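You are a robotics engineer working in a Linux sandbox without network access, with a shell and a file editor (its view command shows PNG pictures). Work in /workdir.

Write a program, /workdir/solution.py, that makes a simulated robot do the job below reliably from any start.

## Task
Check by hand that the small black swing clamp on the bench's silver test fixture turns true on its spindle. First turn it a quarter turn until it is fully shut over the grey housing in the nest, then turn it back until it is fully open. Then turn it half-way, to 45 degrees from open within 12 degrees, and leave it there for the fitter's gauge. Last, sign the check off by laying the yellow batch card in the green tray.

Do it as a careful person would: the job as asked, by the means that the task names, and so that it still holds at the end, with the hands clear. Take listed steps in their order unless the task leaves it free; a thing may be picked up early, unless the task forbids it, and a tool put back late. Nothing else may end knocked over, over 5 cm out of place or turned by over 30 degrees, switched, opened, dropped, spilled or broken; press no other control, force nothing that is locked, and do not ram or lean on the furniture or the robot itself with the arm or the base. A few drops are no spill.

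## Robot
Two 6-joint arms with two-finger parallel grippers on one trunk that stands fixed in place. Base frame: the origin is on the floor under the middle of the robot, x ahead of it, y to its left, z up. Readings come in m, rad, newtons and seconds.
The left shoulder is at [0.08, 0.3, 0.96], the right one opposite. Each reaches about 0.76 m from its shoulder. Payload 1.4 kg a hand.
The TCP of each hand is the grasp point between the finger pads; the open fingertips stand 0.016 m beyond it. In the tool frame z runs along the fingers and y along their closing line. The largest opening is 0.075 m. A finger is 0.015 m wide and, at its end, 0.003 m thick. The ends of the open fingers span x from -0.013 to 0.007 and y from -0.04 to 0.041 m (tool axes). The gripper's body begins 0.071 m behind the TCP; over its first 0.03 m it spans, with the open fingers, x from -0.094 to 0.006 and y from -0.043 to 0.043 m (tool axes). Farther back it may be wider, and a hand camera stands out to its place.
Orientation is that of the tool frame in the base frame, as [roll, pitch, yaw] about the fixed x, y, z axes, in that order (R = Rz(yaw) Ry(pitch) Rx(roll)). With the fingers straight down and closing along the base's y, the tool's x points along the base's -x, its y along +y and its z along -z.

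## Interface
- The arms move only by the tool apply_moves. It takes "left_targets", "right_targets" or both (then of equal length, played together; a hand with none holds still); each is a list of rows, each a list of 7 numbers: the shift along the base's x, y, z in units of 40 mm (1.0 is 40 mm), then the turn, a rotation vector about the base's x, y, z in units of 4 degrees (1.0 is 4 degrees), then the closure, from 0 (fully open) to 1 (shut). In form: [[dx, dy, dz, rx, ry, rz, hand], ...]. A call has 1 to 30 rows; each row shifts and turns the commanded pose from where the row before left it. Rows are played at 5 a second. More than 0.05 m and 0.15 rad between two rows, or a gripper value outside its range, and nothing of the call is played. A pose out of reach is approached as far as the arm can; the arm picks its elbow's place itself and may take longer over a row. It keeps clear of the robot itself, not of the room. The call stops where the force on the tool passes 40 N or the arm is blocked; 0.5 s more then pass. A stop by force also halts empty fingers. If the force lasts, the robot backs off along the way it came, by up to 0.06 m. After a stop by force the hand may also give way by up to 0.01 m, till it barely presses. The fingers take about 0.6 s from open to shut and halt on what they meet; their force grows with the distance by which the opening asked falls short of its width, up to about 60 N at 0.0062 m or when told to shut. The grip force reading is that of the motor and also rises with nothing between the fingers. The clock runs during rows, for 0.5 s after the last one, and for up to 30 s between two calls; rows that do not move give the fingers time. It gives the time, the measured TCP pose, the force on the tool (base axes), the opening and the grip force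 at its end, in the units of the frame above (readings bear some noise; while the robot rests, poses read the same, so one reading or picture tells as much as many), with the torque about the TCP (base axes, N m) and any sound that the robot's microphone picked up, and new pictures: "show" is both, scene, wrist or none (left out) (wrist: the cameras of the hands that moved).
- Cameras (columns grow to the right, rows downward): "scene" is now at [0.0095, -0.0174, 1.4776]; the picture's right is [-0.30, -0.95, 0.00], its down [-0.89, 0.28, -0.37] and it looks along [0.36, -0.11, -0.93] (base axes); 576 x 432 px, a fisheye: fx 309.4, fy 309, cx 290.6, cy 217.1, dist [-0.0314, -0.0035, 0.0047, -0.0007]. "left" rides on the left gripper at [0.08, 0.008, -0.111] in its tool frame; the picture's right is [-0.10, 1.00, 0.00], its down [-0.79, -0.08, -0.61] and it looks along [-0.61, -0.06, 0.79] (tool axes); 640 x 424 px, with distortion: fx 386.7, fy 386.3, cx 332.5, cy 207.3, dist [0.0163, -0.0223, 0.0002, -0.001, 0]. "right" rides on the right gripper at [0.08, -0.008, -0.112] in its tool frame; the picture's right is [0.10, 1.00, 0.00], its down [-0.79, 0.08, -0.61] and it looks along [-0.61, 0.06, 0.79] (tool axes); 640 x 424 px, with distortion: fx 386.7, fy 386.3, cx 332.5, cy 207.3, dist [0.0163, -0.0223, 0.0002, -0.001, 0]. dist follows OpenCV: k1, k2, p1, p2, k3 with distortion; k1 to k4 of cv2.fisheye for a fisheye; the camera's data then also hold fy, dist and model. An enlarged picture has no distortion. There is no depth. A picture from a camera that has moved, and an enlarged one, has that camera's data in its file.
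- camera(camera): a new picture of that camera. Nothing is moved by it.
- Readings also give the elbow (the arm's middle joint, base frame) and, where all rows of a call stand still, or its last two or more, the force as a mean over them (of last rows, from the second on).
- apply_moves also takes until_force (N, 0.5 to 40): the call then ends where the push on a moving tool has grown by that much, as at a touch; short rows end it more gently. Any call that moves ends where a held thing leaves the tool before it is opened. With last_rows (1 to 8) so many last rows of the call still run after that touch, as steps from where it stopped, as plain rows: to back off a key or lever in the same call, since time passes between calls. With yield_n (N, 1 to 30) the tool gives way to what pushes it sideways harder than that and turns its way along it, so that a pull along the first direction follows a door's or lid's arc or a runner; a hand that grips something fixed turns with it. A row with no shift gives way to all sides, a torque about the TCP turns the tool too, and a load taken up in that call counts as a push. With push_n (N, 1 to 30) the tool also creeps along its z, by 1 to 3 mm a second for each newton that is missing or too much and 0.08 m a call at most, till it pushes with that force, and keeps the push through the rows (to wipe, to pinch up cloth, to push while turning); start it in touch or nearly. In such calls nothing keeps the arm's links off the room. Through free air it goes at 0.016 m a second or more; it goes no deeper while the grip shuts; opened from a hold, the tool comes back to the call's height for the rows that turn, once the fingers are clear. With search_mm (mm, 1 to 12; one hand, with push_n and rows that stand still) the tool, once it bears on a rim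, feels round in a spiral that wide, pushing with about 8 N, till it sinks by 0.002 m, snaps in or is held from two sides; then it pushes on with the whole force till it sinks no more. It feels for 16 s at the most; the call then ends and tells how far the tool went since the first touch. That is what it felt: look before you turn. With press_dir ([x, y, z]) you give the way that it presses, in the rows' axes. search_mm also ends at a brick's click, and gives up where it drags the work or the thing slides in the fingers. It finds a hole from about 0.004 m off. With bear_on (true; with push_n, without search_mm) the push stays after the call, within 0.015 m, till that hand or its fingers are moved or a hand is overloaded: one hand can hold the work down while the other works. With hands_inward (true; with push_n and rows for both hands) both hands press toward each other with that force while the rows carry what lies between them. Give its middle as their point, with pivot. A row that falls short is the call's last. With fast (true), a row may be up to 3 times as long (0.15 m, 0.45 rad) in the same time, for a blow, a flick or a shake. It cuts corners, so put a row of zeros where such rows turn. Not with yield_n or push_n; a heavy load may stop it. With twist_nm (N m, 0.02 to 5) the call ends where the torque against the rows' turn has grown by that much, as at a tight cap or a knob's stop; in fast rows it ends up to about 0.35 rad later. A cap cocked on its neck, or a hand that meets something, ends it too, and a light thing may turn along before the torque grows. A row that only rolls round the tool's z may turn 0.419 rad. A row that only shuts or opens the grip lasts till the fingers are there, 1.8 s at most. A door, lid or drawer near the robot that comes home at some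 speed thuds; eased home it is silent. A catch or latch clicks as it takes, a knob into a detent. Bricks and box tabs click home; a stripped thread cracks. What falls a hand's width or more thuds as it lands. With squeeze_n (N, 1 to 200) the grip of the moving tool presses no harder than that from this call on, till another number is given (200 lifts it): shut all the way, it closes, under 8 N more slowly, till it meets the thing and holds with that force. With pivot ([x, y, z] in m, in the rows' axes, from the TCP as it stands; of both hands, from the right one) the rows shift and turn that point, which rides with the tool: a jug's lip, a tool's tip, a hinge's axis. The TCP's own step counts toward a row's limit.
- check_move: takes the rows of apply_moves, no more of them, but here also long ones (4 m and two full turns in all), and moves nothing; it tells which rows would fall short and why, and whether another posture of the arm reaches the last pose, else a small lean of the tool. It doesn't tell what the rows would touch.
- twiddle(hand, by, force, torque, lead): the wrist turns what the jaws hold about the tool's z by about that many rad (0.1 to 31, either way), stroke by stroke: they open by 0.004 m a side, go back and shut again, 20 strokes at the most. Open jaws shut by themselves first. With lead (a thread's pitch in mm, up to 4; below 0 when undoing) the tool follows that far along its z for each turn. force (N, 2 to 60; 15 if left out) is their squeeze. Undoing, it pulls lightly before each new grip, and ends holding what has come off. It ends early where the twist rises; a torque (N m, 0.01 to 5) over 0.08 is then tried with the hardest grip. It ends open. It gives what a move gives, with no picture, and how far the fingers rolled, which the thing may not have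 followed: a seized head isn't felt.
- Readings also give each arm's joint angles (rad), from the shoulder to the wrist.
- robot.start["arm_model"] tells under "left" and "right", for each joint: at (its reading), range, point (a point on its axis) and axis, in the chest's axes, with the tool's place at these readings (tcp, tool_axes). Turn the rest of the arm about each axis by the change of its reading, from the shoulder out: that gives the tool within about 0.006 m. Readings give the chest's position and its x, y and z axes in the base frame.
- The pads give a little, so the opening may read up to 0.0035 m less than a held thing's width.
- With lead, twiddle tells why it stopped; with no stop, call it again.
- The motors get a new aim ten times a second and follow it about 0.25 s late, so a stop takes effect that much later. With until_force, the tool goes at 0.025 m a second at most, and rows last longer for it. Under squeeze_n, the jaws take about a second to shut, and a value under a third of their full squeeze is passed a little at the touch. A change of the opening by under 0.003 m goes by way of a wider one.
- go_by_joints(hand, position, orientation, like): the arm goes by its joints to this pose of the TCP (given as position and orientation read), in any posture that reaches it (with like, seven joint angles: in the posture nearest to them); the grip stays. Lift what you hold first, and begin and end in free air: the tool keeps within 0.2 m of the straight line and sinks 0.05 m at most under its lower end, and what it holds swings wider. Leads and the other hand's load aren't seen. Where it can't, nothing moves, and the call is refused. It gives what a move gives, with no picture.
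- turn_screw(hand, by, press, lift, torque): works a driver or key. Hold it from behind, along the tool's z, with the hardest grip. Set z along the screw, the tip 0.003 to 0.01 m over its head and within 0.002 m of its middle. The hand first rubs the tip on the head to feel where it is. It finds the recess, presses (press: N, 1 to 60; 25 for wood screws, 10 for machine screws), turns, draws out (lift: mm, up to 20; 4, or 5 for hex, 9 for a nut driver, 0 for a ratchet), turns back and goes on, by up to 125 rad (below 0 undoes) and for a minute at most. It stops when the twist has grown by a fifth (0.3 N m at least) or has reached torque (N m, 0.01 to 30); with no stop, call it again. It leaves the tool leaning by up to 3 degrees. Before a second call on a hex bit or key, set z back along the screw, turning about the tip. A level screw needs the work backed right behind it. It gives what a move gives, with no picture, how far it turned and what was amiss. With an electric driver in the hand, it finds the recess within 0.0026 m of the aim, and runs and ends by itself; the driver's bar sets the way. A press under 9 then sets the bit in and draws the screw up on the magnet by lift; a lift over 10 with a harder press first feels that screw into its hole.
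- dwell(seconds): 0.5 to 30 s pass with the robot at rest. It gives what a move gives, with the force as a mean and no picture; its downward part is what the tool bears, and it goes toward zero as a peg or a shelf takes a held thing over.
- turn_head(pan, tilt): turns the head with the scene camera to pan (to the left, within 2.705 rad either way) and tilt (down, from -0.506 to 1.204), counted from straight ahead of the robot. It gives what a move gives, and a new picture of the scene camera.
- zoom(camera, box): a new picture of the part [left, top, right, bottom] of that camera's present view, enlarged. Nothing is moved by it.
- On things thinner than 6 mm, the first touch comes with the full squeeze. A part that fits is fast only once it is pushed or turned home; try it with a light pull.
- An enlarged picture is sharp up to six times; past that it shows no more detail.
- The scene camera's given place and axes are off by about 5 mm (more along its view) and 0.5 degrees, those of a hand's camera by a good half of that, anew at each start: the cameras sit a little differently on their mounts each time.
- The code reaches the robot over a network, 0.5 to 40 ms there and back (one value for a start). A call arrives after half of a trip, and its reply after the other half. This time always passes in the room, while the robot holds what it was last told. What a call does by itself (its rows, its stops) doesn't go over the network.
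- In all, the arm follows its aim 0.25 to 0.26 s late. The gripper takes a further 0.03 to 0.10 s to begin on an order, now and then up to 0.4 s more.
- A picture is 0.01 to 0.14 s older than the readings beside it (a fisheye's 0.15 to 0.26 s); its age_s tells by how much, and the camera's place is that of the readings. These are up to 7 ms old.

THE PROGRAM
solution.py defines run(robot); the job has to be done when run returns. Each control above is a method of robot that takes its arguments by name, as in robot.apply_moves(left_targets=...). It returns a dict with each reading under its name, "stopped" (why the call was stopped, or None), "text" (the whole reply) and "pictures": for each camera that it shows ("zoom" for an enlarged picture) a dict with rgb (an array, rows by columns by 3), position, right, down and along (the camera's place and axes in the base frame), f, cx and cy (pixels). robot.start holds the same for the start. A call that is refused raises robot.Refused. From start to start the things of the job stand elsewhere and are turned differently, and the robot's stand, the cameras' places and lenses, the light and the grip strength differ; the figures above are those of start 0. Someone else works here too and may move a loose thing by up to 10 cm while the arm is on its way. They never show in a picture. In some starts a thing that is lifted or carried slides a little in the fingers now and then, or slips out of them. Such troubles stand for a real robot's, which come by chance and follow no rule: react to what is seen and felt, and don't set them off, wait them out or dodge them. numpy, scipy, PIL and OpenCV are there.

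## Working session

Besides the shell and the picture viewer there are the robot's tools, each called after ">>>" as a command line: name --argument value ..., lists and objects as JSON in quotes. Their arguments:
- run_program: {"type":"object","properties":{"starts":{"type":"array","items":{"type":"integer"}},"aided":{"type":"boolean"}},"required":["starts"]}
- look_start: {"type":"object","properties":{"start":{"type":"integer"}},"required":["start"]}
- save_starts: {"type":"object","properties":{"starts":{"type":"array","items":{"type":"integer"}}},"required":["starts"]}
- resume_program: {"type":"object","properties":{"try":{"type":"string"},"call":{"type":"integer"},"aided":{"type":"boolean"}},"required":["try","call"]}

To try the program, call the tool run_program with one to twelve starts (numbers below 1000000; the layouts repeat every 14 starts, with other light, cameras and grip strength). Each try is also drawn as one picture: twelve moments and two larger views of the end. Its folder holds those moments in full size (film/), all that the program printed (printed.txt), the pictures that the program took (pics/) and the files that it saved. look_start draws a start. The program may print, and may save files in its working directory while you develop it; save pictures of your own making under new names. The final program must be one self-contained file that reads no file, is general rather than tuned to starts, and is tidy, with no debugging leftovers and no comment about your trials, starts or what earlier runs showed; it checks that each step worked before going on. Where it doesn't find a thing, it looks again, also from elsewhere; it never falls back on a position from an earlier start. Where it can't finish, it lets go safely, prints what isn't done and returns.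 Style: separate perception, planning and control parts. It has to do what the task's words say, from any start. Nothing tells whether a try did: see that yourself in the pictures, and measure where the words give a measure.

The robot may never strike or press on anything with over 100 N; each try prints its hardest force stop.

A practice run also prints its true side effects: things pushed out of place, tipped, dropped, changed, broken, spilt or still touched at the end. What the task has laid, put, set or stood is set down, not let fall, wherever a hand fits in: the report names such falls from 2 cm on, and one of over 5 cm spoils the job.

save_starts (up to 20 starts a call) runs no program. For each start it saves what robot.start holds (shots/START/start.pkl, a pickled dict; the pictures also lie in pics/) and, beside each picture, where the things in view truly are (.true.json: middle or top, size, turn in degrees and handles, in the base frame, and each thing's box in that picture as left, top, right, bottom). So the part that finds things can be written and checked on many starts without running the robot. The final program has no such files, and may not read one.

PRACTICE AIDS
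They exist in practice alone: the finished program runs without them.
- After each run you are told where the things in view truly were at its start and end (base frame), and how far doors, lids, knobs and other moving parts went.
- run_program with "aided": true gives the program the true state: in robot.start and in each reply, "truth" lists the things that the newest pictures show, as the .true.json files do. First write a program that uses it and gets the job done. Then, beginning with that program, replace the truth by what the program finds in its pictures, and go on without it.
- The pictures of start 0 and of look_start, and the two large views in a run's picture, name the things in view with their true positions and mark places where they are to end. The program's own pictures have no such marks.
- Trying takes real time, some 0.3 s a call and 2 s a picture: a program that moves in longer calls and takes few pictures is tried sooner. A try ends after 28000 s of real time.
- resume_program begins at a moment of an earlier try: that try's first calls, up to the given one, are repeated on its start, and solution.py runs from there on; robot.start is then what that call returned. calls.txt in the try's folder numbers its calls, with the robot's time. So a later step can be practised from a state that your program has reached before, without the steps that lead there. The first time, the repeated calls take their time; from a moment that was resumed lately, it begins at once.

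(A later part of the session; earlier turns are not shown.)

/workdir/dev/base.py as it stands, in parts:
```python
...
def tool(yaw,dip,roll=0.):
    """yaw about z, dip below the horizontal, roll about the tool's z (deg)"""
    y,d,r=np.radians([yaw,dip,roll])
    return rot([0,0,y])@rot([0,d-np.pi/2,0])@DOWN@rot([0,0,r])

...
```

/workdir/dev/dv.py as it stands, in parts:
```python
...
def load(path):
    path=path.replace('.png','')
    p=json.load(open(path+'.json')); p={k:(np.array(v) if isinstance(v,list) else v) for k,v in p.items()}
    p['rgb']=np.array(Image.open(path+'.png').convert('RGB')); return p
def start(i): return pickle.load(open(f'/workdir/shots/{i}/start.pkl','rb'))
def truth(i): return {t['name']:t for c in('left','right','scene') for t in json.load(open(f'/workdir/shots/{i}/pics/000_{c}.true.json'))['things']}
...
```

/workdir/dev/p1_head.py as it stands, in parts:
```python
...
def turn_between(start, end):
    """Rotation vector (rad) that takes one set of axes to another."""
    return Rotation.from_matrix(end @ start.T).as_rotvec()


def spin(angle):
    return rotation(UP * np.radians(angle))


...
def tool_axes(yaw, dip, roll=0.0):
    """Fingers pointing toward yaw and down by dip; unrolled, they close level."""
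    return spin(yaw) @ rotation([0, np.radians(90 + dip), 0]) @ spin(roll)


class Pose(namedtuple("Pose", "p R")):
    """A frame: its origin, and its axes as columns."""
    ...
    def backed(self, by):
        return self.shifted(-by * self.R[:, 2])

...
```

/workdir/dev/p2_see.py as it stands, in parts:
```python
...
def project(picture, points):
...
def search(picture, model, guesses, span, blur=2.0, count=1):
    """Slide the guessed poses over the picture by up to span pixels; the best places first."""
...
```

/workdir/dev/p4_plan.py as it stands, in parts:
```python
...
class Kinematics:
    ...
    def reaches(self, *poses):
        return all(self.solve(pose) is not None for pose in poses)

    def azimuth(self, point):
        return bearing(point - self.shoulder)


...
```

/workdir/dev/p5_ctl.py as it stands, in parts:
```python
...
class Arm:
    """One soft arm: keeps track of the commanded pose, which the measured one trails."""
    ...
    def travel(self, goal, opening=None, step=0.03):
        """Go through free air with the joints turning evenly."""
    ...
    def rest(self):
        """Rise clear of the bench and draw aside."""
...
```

```bash
cd /workdir/runs; grep -A12 "V survey" 017_start1/printed.txt | grep -B3 -A8 "M 22[0-9] r" | cut -c1-150 | head -24; echo; grep -A24 -m1 "plan_slide" 017_start2/printed.txt | cut -c1-150; echo;  sed -n 6,22p 017_start5/printed.txt | cut -c1-150
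```

```text
--
V survey [(0.356 0.184 0.884 h37.3 t0.1) (0.411 -0.126 0.884 h93.6 t0.2) (0.323 0.183 0.884 h1.5 t0.0)] q [0.99] cpu0.5
M 216 r travel<pinch [0.468, -0.254, 1.011] yaw-42 e [204, -417, 31] F [-6, -3, -3] Tz -0.04 w 0.0499 el1.36    card [0.354, 0.174, 0.88] -143.0 0
M 221 r travel<pinch [0.265, 0.158, 0.983] yaw6 e [1, -5, 2] F [0, -10, -1] Tz 0.02 w 0.0499 el1.12    card [0.354, 0.174, 0.88] -143.0 0
M 222 r pinch [0.268, 0.164, 0.959] yaw7 e [4, 1, 14] F [1, -2, 4] Tz 0.0 w 0.0499 el1.18    card [0.354, 0.174, 0.88] -143.0 0
V find [(0.359 0.168 0.874 h36.3 t2.2) [0.2, 1.1, 0.2] 0.627] q [0.58, 1.0, 0.41] cpu0.3
M 225 r reach<pinch [0.264, 0.154, 0.902] yaw6 e [2, 7, 34] F [1, 0, 2] Tz 0.06 w 0.0499 el1.34    card [0.354, 0.174, 0.88] -143.0 0
M 225 r reach<pinch [0.264, 0.154, 0.902] yaw6 e [0, 13, 54] F [0, -1, 2] Tz 0.03 w 0.0499 el1.34    card [0.354, 0.174, 0.88] -143.0 0
V find [(0.360 0.168 0.874 h36.3 t2.4) [0.2, 1.1, 0.2] 0.627] q [0.62, 1.0, 0.6] cpu0.2
V card_near (0.356 0.183 0.884 h37.3 t0.2) q [0.94] cpu0.2
M 228 r reach<pinch [0.292, 0.15, 0.88] yaw6 e [-2, 14, 53] F [-1, -3, 2] Tz -0.02 w 0.0499 el1.42    card [0.354, 0.174, 0.88] -143.0 0
M 228 r reach<pinch [0.293, 0.15, 0.878] yaw6 e [-2, 15, 51] F [-1, 2, 1] Tz -0.01 w 0.0499 el1.42    card [0.354, 0.174, 0.88] -143.0 0
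V find [(0.362 0.170 0.875 h36.2 t2.5) [3.1, 0.3, 1.3] 0.639] q [0.64, 0.93, 0.37] cpu0.3
M 230 r reach<pinch [0.306, 0.147, 0.877] yaw6 e [-3, 11, 46] F [0, -1, 0] Tz -0.04 w 0.0499 el1.42    card [0.354, 0.174, 0.88] -143.0 0
--
V survey [(0.433 -0.142 0.888 h67.2 t0.1) (0.411 -0.126 0.884 h93.6 t0.2) (0.335 -0.150 0.888 h4.5 t0.0)] q [0.99] cpu0.3
The card lies in the tray.
Done.

V plan_slide [-0.186, 0.0, 0.0] q [] cpu0.0
M 186 l travel<slide [0.53, 0.254, 1.025] yaw-11 e [3, 263, 42] F [-6, -1, -3] Tz 0.05 w 0.0499 el0.99    card [0.534, -0.011, 0.88] -122.0 0
M 190 l travel<slide [0.529, -0.008, 0.988] yaw-39 e [2, 1, 5] F [-7, 4, -3] Tz 0.08 w 0.0499 el0.66    card [0.534, -0.011, 0.88] -122.0 0
M 192 l slide [0.528, -0.007, 0.938] yaw-40 e [1, 2, -5] F [4, -4, 0] Tz -0.05 w 0.0262 el0.93    card [0.534, -0.011, 0.88] -122.0 0
V find [(0.536 -0.021 0.888 h57.0 t2.6) [-2.3, -1.5, 0.3] 0.667] q [1.0, 1.0] cpu0.3
M 194 l reach<slide [0.536, -0.017, 0.931] yaw-39 e [2, 0, 7] F [6, -3, 2] Tz -0.01 w 0.0 el0.95    card [0.534, -0.011, 0.88] -122.0 0
V find [(0.535 -0.021 0.887 h57.0 t2.6) [-2.3, -1.5, 0.3] 0.667] q [1.0, 1.0] cpu0.5
M 196 l reach<press [0.534, -0.016, 0.907] yaw-40 e [1, -1, 9] F [-4, 2, 1] Tz -0.01 w 0.0 el1.01    card [0.534, -0.011, 0.88] -122.0 0
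M 196 l press<slide [0.534, -0.015, 0.904] yaw-40 e [1, 0, 10] F [-4, 2, 1] Tz 0.0 w 0.0 el1.01    card [0.534, -0.011, 0.88] -122.0 0
M 197 l press<slide [0.537, -0.018, 0.904] yaw-39 e [4, -3, 14] F [5, -3, 4] Tz 0.0 w 0.0 el1.02    card [0.537, -0.013, 0.88] -122.0 0
M 198 l press<slide [0.539, -0.019, 0.904] yaw-39 e [6, -4, 18] F [6, -4, 6] Tz 0.03 w 0.0 el1.03    card [0.539, -0.014, 0.88] -122.0 0
V card_near (0.533 -0.018 0.879 h58.6 t0.1) q [0.79] cpu0.1
M 201 l slide [0.534, -0.014, 0.953] yaw-39 e [1, 1, 8] F [-1, 1, 0] Tz 0.02 w 0.0 el0.80    card [0.539, -0.014, 0.88] -122.0 0
Trying again: the card has been moved
M 202 l rest [0.532, -0.013, 0.995] yaw-40 e [0, 2, -14] F [-5, 3, -1] Tz -0.01 w 0.0 el0.32    card [0.539, -0.014, 0.88] -122.0 0
M 206 l travel<rest [0.537, 0.266, 1.021] yaw-10 e [303, -240, -28] F [4, -2, 1] Tz -0.02 w 0.0 el0.91    card [0.539, -0.014, 0.88] -122.0 0
M 210 l travel<rest [0.236, 0.509, 1.034] yaw49 e [2, 2, -15] F [2, 1, 1] Tz -0.02 w 0.0 el1.65    card [0.539, -0.014, 0.88] -122.0 0
V tray (0.444 -0.333 0.878 h158.7 t0.2) q [0.99] cpu0.1
V survey [(0.532 -0.017 0.879 h58.7 t0.1) (0.444 -0.333 0.878 h158.7 t0.2) (0.315 -0.017 0.879 h0.0 t0.0)] q [0.99] cpu0.3
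V plan_slide [-0.19, 0.0, 0.0] q [] cpu0.0
M 215 l travel<slide [0.536, 0.244, 1.005] yaw-12 e [4, 256, 22] F [-2, 1, 0] Tz 0.01 w 0.0497 el1.07    card [0.539, -0.014, 0.88] -122.0 0
M 219 l travel<slide [0.531, -0.011, 0.971] yaw-39 e [-1, 1, -12] F [-12, 8, -5] Tz 0.07 w 0.0497 el0.77    card [0.539, -0.014, 0.88] -122.0 0
M 221 l slide [0.53, -0.01, 0.919] yaw-40 e [-2, 1, -24] F [8, -4, 0] Tz 0.01 w 0.0229 el0.97    card [0.539, -0.014, 0.88] -122.0 0
V find [(0.540 -0.022 0.888 h57.1 t2.6) [-2.3, -1.5, 0.3] 0.667] q [0.97, 0.82] cpu0.2
M 223 l reach<slide [0.541, -0.018, 0.935] yaw-39 e [-1, 0, -8] F [-6, 4, -2] Tz 0.02 w 0.0 el0.91    card [0.539, -0.014, 0.88] -122.0 0

V survey [(0.459 0.104 0.878 h36.2 t0.1) (0.481 -0.192 0.878 h82.2 t0.1) (0.329 0.104 0.878 h0.0 t0.0)] q [0.82] cpu0.5
V find_clamp (0.756 0.210 1.034 h-90.1 t0.1) q [0.82] cpu0.5
M 21 l travel<come_near [0.526, 0.467, 1.038] yaw20 e [-126, 244, -48] F [-2, -1, 0] Tz -0.08 w 0.066 el1.68    card [0.452, 0.101, 0.88] -144.0 0
M 25 l travel<come_near [0.651, 0.224, 1.094] yaw-8 e [0, 0, 8] F [0, 1, 2] Tz -0.08 w 0.066 el1.79    ang 0.0
V find [None [4.4, -0.0, -3.7] 0.591] q [0.28, 0.04, 0.21] cpu0.5
V find [None [4.4, -0.0, -3.7] 0.591] q [0.3, 0.04, 0.16] cpu0.4
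Trying again: the hand's camera does not see the clamp
M 28 l travel<come_near [0.657, 0.25, 1.072] yaw-22 e [-2, -1, 2] F [-3, -1, 1] Tz 0.03 w 0.066 el1.76    ang 0.0
V find [(0.760 0.199 1.025 h-91.9 t5.2) [4.4, -0.0, -3.7] 0.591] q [0.4, 0.61, 0.31] cpu0.9
M 30 l come_near [0.684, 0.23, 1.07] yaw-23 e [-2, 1, 7] F [-4, 1, 0] Tz -0.04 w 0.066 el1.63    ang 0.0
V find [(0.771 0.191 1.031 h-94.6 t2.9) [4.4, -0.0, -3.7] 0.591] q [0.43, 0.77, 0.78] cpu0.6
V yaw_limits [-40.713 22.287] q [] cpu0.2
V plan_stroke [True -18.142 0.000 40.429] q [] cpu0.0
M 32 l circle_to<take_hold [0.692, 0.218, 1.075] yaw-18 e [-1, 1, 6] F [-2, 0, 1] Tz -0.08 w 0.066 el1.58    ang 0.0
M 33 l take_hold<turn_to [0.705, 0.204, 1.068] yaw-19 e [-2, 1, 6] F [-5, 1, 0] Tz -0.06 w 0.066 el1.52    ang 0.0
V find [(0.756 0.198 1.027 h-91.6 t5.5) [4.4, -0.0, -3.7] 0.591] q [0.34, 0.7, 0.48] cpu0.5
M 35 l reach<take_hold [0.709, 0.206, 1.059] yaw-18 e [-2, 0, 5] F [-4, 1, -1] Tz -0.01 w 0.066 el1.51    ang 0.0
```

```bash
cd /workdir/dev; cat > t10.py <<'E'
from dv import *
for i in (3,5):
  for k,t in truth(i).items():
    if 'fixture' in k: print(i,k,{a:t[a] for a in t if a in('centre','size','yaw','top')})
s=start(3); K=Kinematics(s,'left')
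print(K.points.round(3),K.tool.p)
def lim(post,dip,along):
    out=[]
    for way in(-1,1):
        yaw=round(K.azimuth(post))
        while K.reaches(Pose(post+[.004,0,0]+spin(-45)@[.008 if way>0 else along,0,.032],tool_axes(yaw+way,dip)).backed(.002*(way>0))): yaw+=way
        out.append(yaw)
    return out,out[1]-out[0]
for post in([.757,.147,1.027],[.765,.147,1.027],[.755,.14,1.06],[.738,.147,1.065],[.757,.2,1.027]):
  print(post,[lim(np.array(post),d,a) for d,a in((-4,.004),(-4,-.004),(-8,-.004),(-12,-.004),(0,-.004))])
E
python3 t10.py
cd /workdir/dev; cat p1_head.py p2_see.py p3_eyes.py p4_plan.py p5_ctl.py > ../solution.py; cat >> ../solution.py <<'E'

def run(robot):
    arms=[Arm(robot,s) for s in('left','right')]
    for a in arms: a.rest()
    def rows(arm,poses):
        out=[];c=arm.command
        for p in poses:
            out.append([*((p.p-c.p)/.04),*(np.degrees(turn_between(c.R,p.R))/4),0]); c=p
        return out
    first=True
    for arm,sg in zip(arms,(1,-1)):
      for dip,yaw in((25,5),(25,-10),(25,20),(30,5)):
        res=[]
        for y in (0.05,0.08,0.1,0.12,0.14,0.16,0.2):
            P=lambda x,z:Pose(np.array([x,-sg*y,z]),tool_axes(-sg*yaw,dip,90*sg))
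            r=robot.check_move(**{arm.side+'_targets':rows(arm,[P(.4,1.0),P(.25,.97),P(.25,.865),P(.3,.865)])})
            if y in(0.05,0.2) and dip==25 and yaw==5 and sg<0: print({k:v for k,v in r.items() if k not in('truth','pictures')})
            res.append((y,r['text'][:14]))
        print(arm.side,dip,yaw,res)
    a=arms[0]
    a.travel(Pose(np.array([.53,0,.99]),tool_axes(-40,55)))
    r=robot.apply_moves(left_targets=[[0,0,.5,0,0,0,0]]*4); print({k:v for k,v in r.items() if k not in('truth','pictures')})
E
```

```text
3 test fixture clamp {'centre': [0.738, 0.137, 1.064]}
5 test fixture clamp {'centre': [0.738, 0.187, 1.064]}
[[0.06  0.3   0.919]
 [0.079 0.296 0.96 ]
 [0.113 0.29  1.222]
 [0.342 0.245 1.126]
 [0.382 0.238 1.053]
 [0.344 0.245 1.017]] [0.3015 0.2438 0.8855]
[0.757, 0.147, 1.027] [([-48, 22], 70), ([-50, 22], 72), ([-52, 24], 76), ([-53, 25], 78), ([-47, 18], 65)]
[0.765, 0.147, 1.027] [([-43, 18], 61), ([-47, 18], 65), ([-49, 20], 69), ([-50, 22], 72), ([-43, 14], 57)]
[0.755, 0.14, 1.06] [([-44, 16], 60), ([-47, 16], 63), ([-49, 20], 69), ([-51, 21], 72), ([-42, 12], 54)]
[0.738, 0.147, 1.065] [([-51, 25], 76), ([-54, 25], 79), ([-56, 27], 83), ([-58, 29], 87), ([-50, 21], 71)]
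[0.757, 0.2, 1.027] [([-48, 30], 78), ([-50, 30], 80), ([-52, 32], 84), ([-52, 33], 85), ([-47, 27], 74)]
```

>>> run_program --starts '[1]' --aided true

```text
start 1: the program ran to its end; ended at 21 s after 63 calls; force stops 0; side effects: none; picture: runs/018_start1/film.png
truly, at the start (base frame, m): test fixture clamp middle [0.738, 0.237, 1.064], turned to 0.0 degrees (shut 90.0, open 0.0); batch card middle [0.435, 0.176, 0.88], turned -143.0 degrees; green pass tray middle [0.407, -0.141, 0.902], turned 93.0 degrees; top drawer middle [0.552, -0.455, 0.676], slid to 0.0 (shut 0.0, open 0.42); terminal block middle [0.59, 0.034, 0.905], turned -90.0 degrees; switch housing middle [0.602, 0.012, 0.896], turned -90.0 degrees; switch housing middle [0.602, -0.132, 0.896], turned -87.0 degrees; terminal block middle [0.589, -0.111, 0.905], turned -87.0 degrees
truly, at the end (base frame, m): test fixture clamp middle [0.738, 0.237, 1.064], turned to 0.0 degrees (shut 90.0, open 0.0); batch card middle [0.435, 0.176, 0.88], turned -143.0 degrees; green pass tray middle [0.407, -0.141, 0.902], turned 93.0 degrees; terminal block middle [0.59, 0.034, 0.905], turned -90.0 degrees; switch housing middle [0.602, 0.012, 0.896], turned -90.0 degrees; terminal block middle [0.589, -0.111, 0.905], turned -87.0 degrees; black parts tray middle [0.655, -0.06, 0.891], turned -90.0 degrees; switch housing middle [0.602, -0.132, 0.896], turned -87.0 degrees; switch housing middle [0.708, 0.012, 0.896], turned -92.0 degrees; switch housing middle [0.708, -0.132, 0.896], turned -87.0 degrees; test fixture tilting table middle [0.793, 0.263, 1.01], turned to 0.0 degrees (shut 0.0, open 65.0); switch housing middle [0.804, 0.26, 1.031], turned -90.0 degrees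; terminal block middle [0.792, 0.282, 1.04], turned -90.0 degrees
truly, parts that move: test fixture clamp turns from 90 (shut) to 0 (open) degrees: 0 at the start, 0 to 0 on the way, 0 at the end; top drawer slides from 0 (shut) to 420 (open) mm: 0 at the start, 0 to 0 on the way, 0 at the end; test fixture tilting table turns from 0 (shut) to 65 (open) degrees: 0 at the start, 0 to 0 on the way, 0 at the end
4, 'right hand wou'), (0.16, 'right hand wou'), (0.2, 'right hand wou')]
right 25 20 [(0.05, 'right hand wou'), (0.08, 'right hand wou'), (0.1, 'right hand wou'), (0.12, 'right hand wou'), (0.14, 'right hand wou'), (0.16, 'right hand wou'), (0.2, 'right hand wou')]
right 30 5 [(0.05, 'right hand wou'), (0.08, 'right hand wou'), (0.1, 'right hand wou'), (0.12, 'right hand wou'), (0.14, 'right hand wou'), (0.16, 'right hand wou'), (0.2, 'right hand wou')]
{'stopped': None, 'text': "t: 20.5\nleft_position: [0.5305, 0.0011, 1.0238]\nleft_orientation: [3.136, 0.635, 2.445]\nleft_contact_force: [-2.3, 1.8, 0.4]\nleft_wrist_torque: [-0.07, -0.07, 0.08]\nleft_width: 0.075\nleft_grip_force: 0.1\nleft_joint angles: [0.552, 0.965, 0.0, 0.29, 1.257, 1.491, -0.117]\nleft_elbow: [0.2621, 0.1759, 1.11]\nleft hand out of reach, approached as far as the arm can: row 2 (row 2: the arm can't take that pose from this posture; short by 0.015 m and 0.0 rad)\nright_position: [0.2328, -0.5061, 1.0464]\nright_orientation: [-3.14, 0.248, 2.276]\nright_contact_force: [1.6, 0.7, 0.7]\nright_wrist_torque: [0.04, 0.08, -0.01]\nright_width: 0.075\nright_grip_force: 0.1\nright_joint angles: [-0.873, -0.04, 0.0, 1.585, 1.351, 1.571, -0.005]\nright_elbow: [0.066, -0.3072, 1.2241]\nleft joints allow a turn about the tool's z of: [0.349, -0.524]\nchest position: [0.0, 0.0001, 0.9599]\nchest axes: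 [[1.0, 0.0, 0.0], [0.0, 1.0, 0.0], [0.0, 0.0, 1.0]]\nhead pan, tilt: [0.297, 0.927]", 't': 20.5, 'left_position': [0.5305, 0.0011, 1.0238], 'left_orientation': [3.136, 0.635, 2.445], 'left_contact_force': [-2.3, 1.8, 0.4], 'left_wrist_torque': [-0.07, -0.07, 0.08], 'left_width': 0.075, 'left_grip_force': 0.1, 'left_joint angles': [0.552, 0.965, 0.0, 0.29, 1.257, 1.491, -0.117], 'left_elbow': [0.2621, 0.1759, 1.11], 'left hand out of reach, approached as far as the arm can': "row 2 (row 2: the arm can't take that pose from this posture; short by 0.015 m and 0.0 rad)", 'right_position': [0.2328, -0.5061, 1.0464], 'right_orientation': [-3.14, 0.248, 2.276], 'right_contact_force': [1.6, 0.7, 0.7], 'right_wrist_torque': [0.04, 0.08, -0.01], 'right_width': 0.075, 'right_grip_force': 0.1, 'right_joint angles': [-0.873, -0.04, 0.0, 1.585, 1.351, 1.571, -0.005], 'right_elbow': [0.066, -0.3072, 1.2241], "left joints allow a turn about the tool's z of": [0.349, -0.524], 'chest position': [0.0, 0.0001, 0.9599], 'chest axes': [[1.0, 0.0, 0.0], [0.0, 1.0, 0.0], [0.0, 0.0, 1.0]], 'head pan, tilt': [0.297, 0.927]}
```

```bash
cd /workdir/runs; grep "^{" 018_start1/printed.txt | head -2 | cut -c1-1100; grep -v "^{" 018_start1/printed.txt | cut -c1-100|head -3; cd ..; cat runs/017_start1/pics/*.true.json 2>/dev/null | head -c 300; ls runs/017_start1/film; python3 - <<'E'
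import json,glob
for f in glob.glob('/workdir/shots/*/pics/*true.json'):
    for t in json.load(open(f))['things']:
        if 'tilting' in t['name'] or t['name']=='test fixture': print(f,t); raise SystemExit
E
```

```text
{'stopped': None, 'text': "right hand would fall short: row 3 (row 3: the arm would meet the robot's body; short by 0.025 m and 0.0 rad; another posture of the arm reaches the last pose)", 'right hand would fall short': "row 3 (row 3: the arm would meet the robot's body; short by 0.025 m and 0.0 rad; another posture of the arm reaches the last pose)"}
{'stopped': None, 'text': 'right hand would fall short: row 1, 2, 3 (row 1: the arm is stretched; short by 0.006 m and 0.017 rad; another posture of the arm reaches the last pose)', 'right hand would fall short': 'row 1, 2, 3 (row 1: the arm is stretched; short by 0.006 m and 0.017 rad; another posture of the arm reaches the last pose)'}
left 25 5 [(0.05, 'left hand woul'), (0.08, 'left hand woul'), (0.1, 'left hand woul'), (0.12, 'left
left 25 -10 [(0.05, 'every row is i'), (0.08, 'every row is i'), (0.1, 'left hand woul'), (0.12, 'le
left 25 20 [(0.05, 'left hand woul'), (0.08, 'left hand woul'), (0.1, 'left hand woul'), (0.12, 'lef
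00_0s.png
01_14s.png
02_31s.png
03_52s.png
04_76s.png
05_103s.png
06_129s.png
07_165s.png
08_191s.png
09_225s.png
10_251s.png
11_277s.png
```

```bash
cd /workdir/dev; cat p1_head.py p2_see.py p3_eyes.py p4_plan.py p5_ctl.py > ../solution.py; cat >> ../solution.py <<'E'

def run(robot):
    import re
    arms=[Arm(robot,s) for s in('left','right')]
    for a in arms: a.rest()
    def rows(arm,poses):
        out=[];c=arm.command
        for p in poses:
            out.append([*((p.p-c.p)/.04),*(np.degrees(turn_between(c.R,p.R))/4),0]); c=p
        return out
    arm=arms[1]
    for dip in (25,32):
      for yaw in(-30,-20,-10,5,20):
        res=[]
        for y in (-.2,-.1,-.05,0,0.05,0.1,0.15):
            P=lambda x,z:Pose(np.array([x,y,z]),tool_axes(yaw,dip,-90))
            r=robot.check_move(right_targets=rows(arm,[P(.33,1.0),P(.25,.97),P(.30,.865),P(.25,.865)]))
            m=re.search(r'short: row ([\d, ]+) \(row \d+: (.*?); short by ([\d.]+)',r['text'])
            res.append('%5.2f:%-14s'%(y,m[1].replace(', ','')+m[2][-4:]+m[3][2:] if m else 'ok'))
        print(dip,'%3d'%yaw,''.join(res))
E
```

```text
(no output)
```

>>> run_program --starts '[1]' --aided true

```text
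start 1: the program ran to its end; ended at 12 s after 74 calls; force stops 0; side effects: none; picture: runs/019_start1/film.png
truly, at the start (base frame, m): test fixture clamp middle [0.738, 0.237, 1.064], turned to 0.0 degrees (shut 90.0, open 0.0); batch card middle [0.435, 0.176, 0.88], turned -143.0 degrees; green pass tray middle [0.407, -0.141, 0.902], turned 93.0 degrees; top drawer middle [0.552, -0.455, 0.676], slid to 0.0 (shut 0.0, open 0.42); terminal block middle [0.59, 0.034, 0.905], turned -90.0 degrees; switch housing middle [0.602, 0.012, 0.896], turned -90.0 degrees; switch housing middle [0.602, -0.132, 0.896], turned -87.0 degrees; terminal block middle [0.589, -0.111, 0.905], turned -87.0 degrees
truly, at the end (base frame, m): test fixture clamp middle [0.738, 0.237, 1.064], turned to 0.0 degrees (shut 90.0, open 0.0); batch card middle [0.435, 0.176, 0.88], turned -143.0 degrees; green pass tray middle [0.407, -0.141, 0.902], turned 93.0 degrees; terminal block middle [0.57, 0.4, 0.893], turned -87.0 degrees; terminal block middle [0.565, 0.31, 0.893], turned -114.0 degrees
truly, parts that move: test fixture clamp turns from 90 (shut) to 0 (open) degrees: 0 at the start, 0 to 0 on the way, 0 at the end; top drawer slides from 0 (shut) to 420 (open) mm: 0 at the start, 0 to 0 on the way, 0 at the end
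25 -30 -0.20:ok            -0.10:ok            -0.05:2der)021       0.00:123der)111     0.05:1234der)213    0.10:1234der)286    0.15:1234der)357   
25 -20 -0.20:ok            -0.10:ok            -0.05:ok             0.00:ok             0.05:2der)043       0.10:1234der)207    0.15:1234der)289   
25 -10 -0.20:ok            -0.10:ok            -0.05:ok             0.00:ok             0.05:ok             0.10:4 arm017       0.15:1234der)064   
25   5 -0.20:4der)049      -0.10:4body011      -0.05:4body011       0.00:4body011       0.05:4body011       0.10:4body011       0.15:4 arm029      
25  20 -0.20:34der)073     -0.10:4body03       -0.05:4body03        0.00:4body03        0.05:4body03        0.10:4body03        0.15:4body03       
32 -30 -0.20:ok            -0.10:ok            -0.05:ok             0.00:12der)037      0.05:123der)173     0.10:1234der)261    0.15:1234der)329   
32 -20 -0.20:ok            -0.10:ok            -0.05:ok             0.00:ok             0.05:ok             0.10:123der)145     0.15:1234der)256   
32 -10 -0.20:ok            -0.10:ok            -0.05:ok             0.00:ok             0.05:ok             0.10:4 arm003       0.15:1234der)074   
32   5 -0.20:4body014      -0.10:4body014      -0.05:4body014       0.00:4body014       0.05:4body014       0.10:4body014       0.15:4 arm018      
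32  20 -0.20:34der)037     -0.10:4body032      -0.05:4body032       0.00:4body032       0.05:4body032       0.10:4body032       0.15:4body032
```

View /workdir/runs/017_start1/film/09_225s.png

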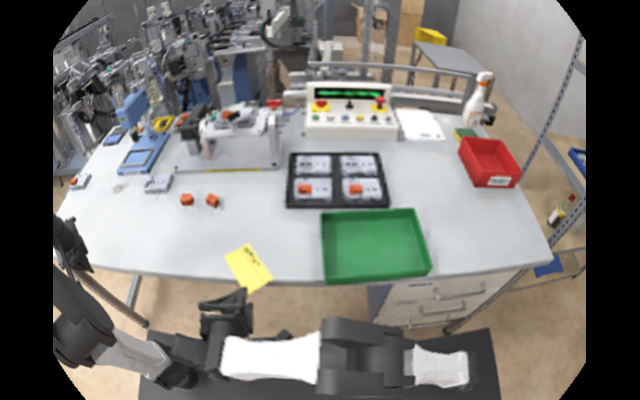

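```bash
cd /workdir/dev; cat > t9.py <<'E'
from dv import *
import os
d='/workdir/runs/017_start5/pics/'; fs=sorted(f for f in os.listdir(d) if f.endswith('png')); print(fs)
p=load(d+[f for f in fs if 'zoom' in f][1][:-4])
im=cv2.resize(p['rgb'],None,fx=2,fy=2,interpolation=cv2.INTER_CUBIC)
post=np.array([.756,.210,1.034])
for z,c in((-.024,(255,0,0)),):
  for x in np.arange(-.06,.061,.02):
    for y in np.arange(-.12,.121,.02):
        u,v=project(p,post+[x,y,z])[0]; cv2.circle(im,(int(u*2),int(v*2)),2,c if abs(x)>1e-6 else (0,255,255),-1)
Image.fromarray(im[150:750,200:1000]).resize((1400,1050)).save('/workdir/pics/a.png')
E
python3 t9.py
```

```text
['000_left.png', '000_right.png', '000_scene.png', '007_scene.png', '009_scene.png', '010_zoom.png', '011_scene.png', '013_scene.png', '014_zoom.png', '015_zoom.png', '019_left.png', '020_left.png', '022_left.png', '025_left.png', '028_left.png', '030_left.png', '042_zoom.png', '046_left.png', '049_left.png', '068_zoom.png', '072_left.png', '075_left.png', '086_zoom.png']
```

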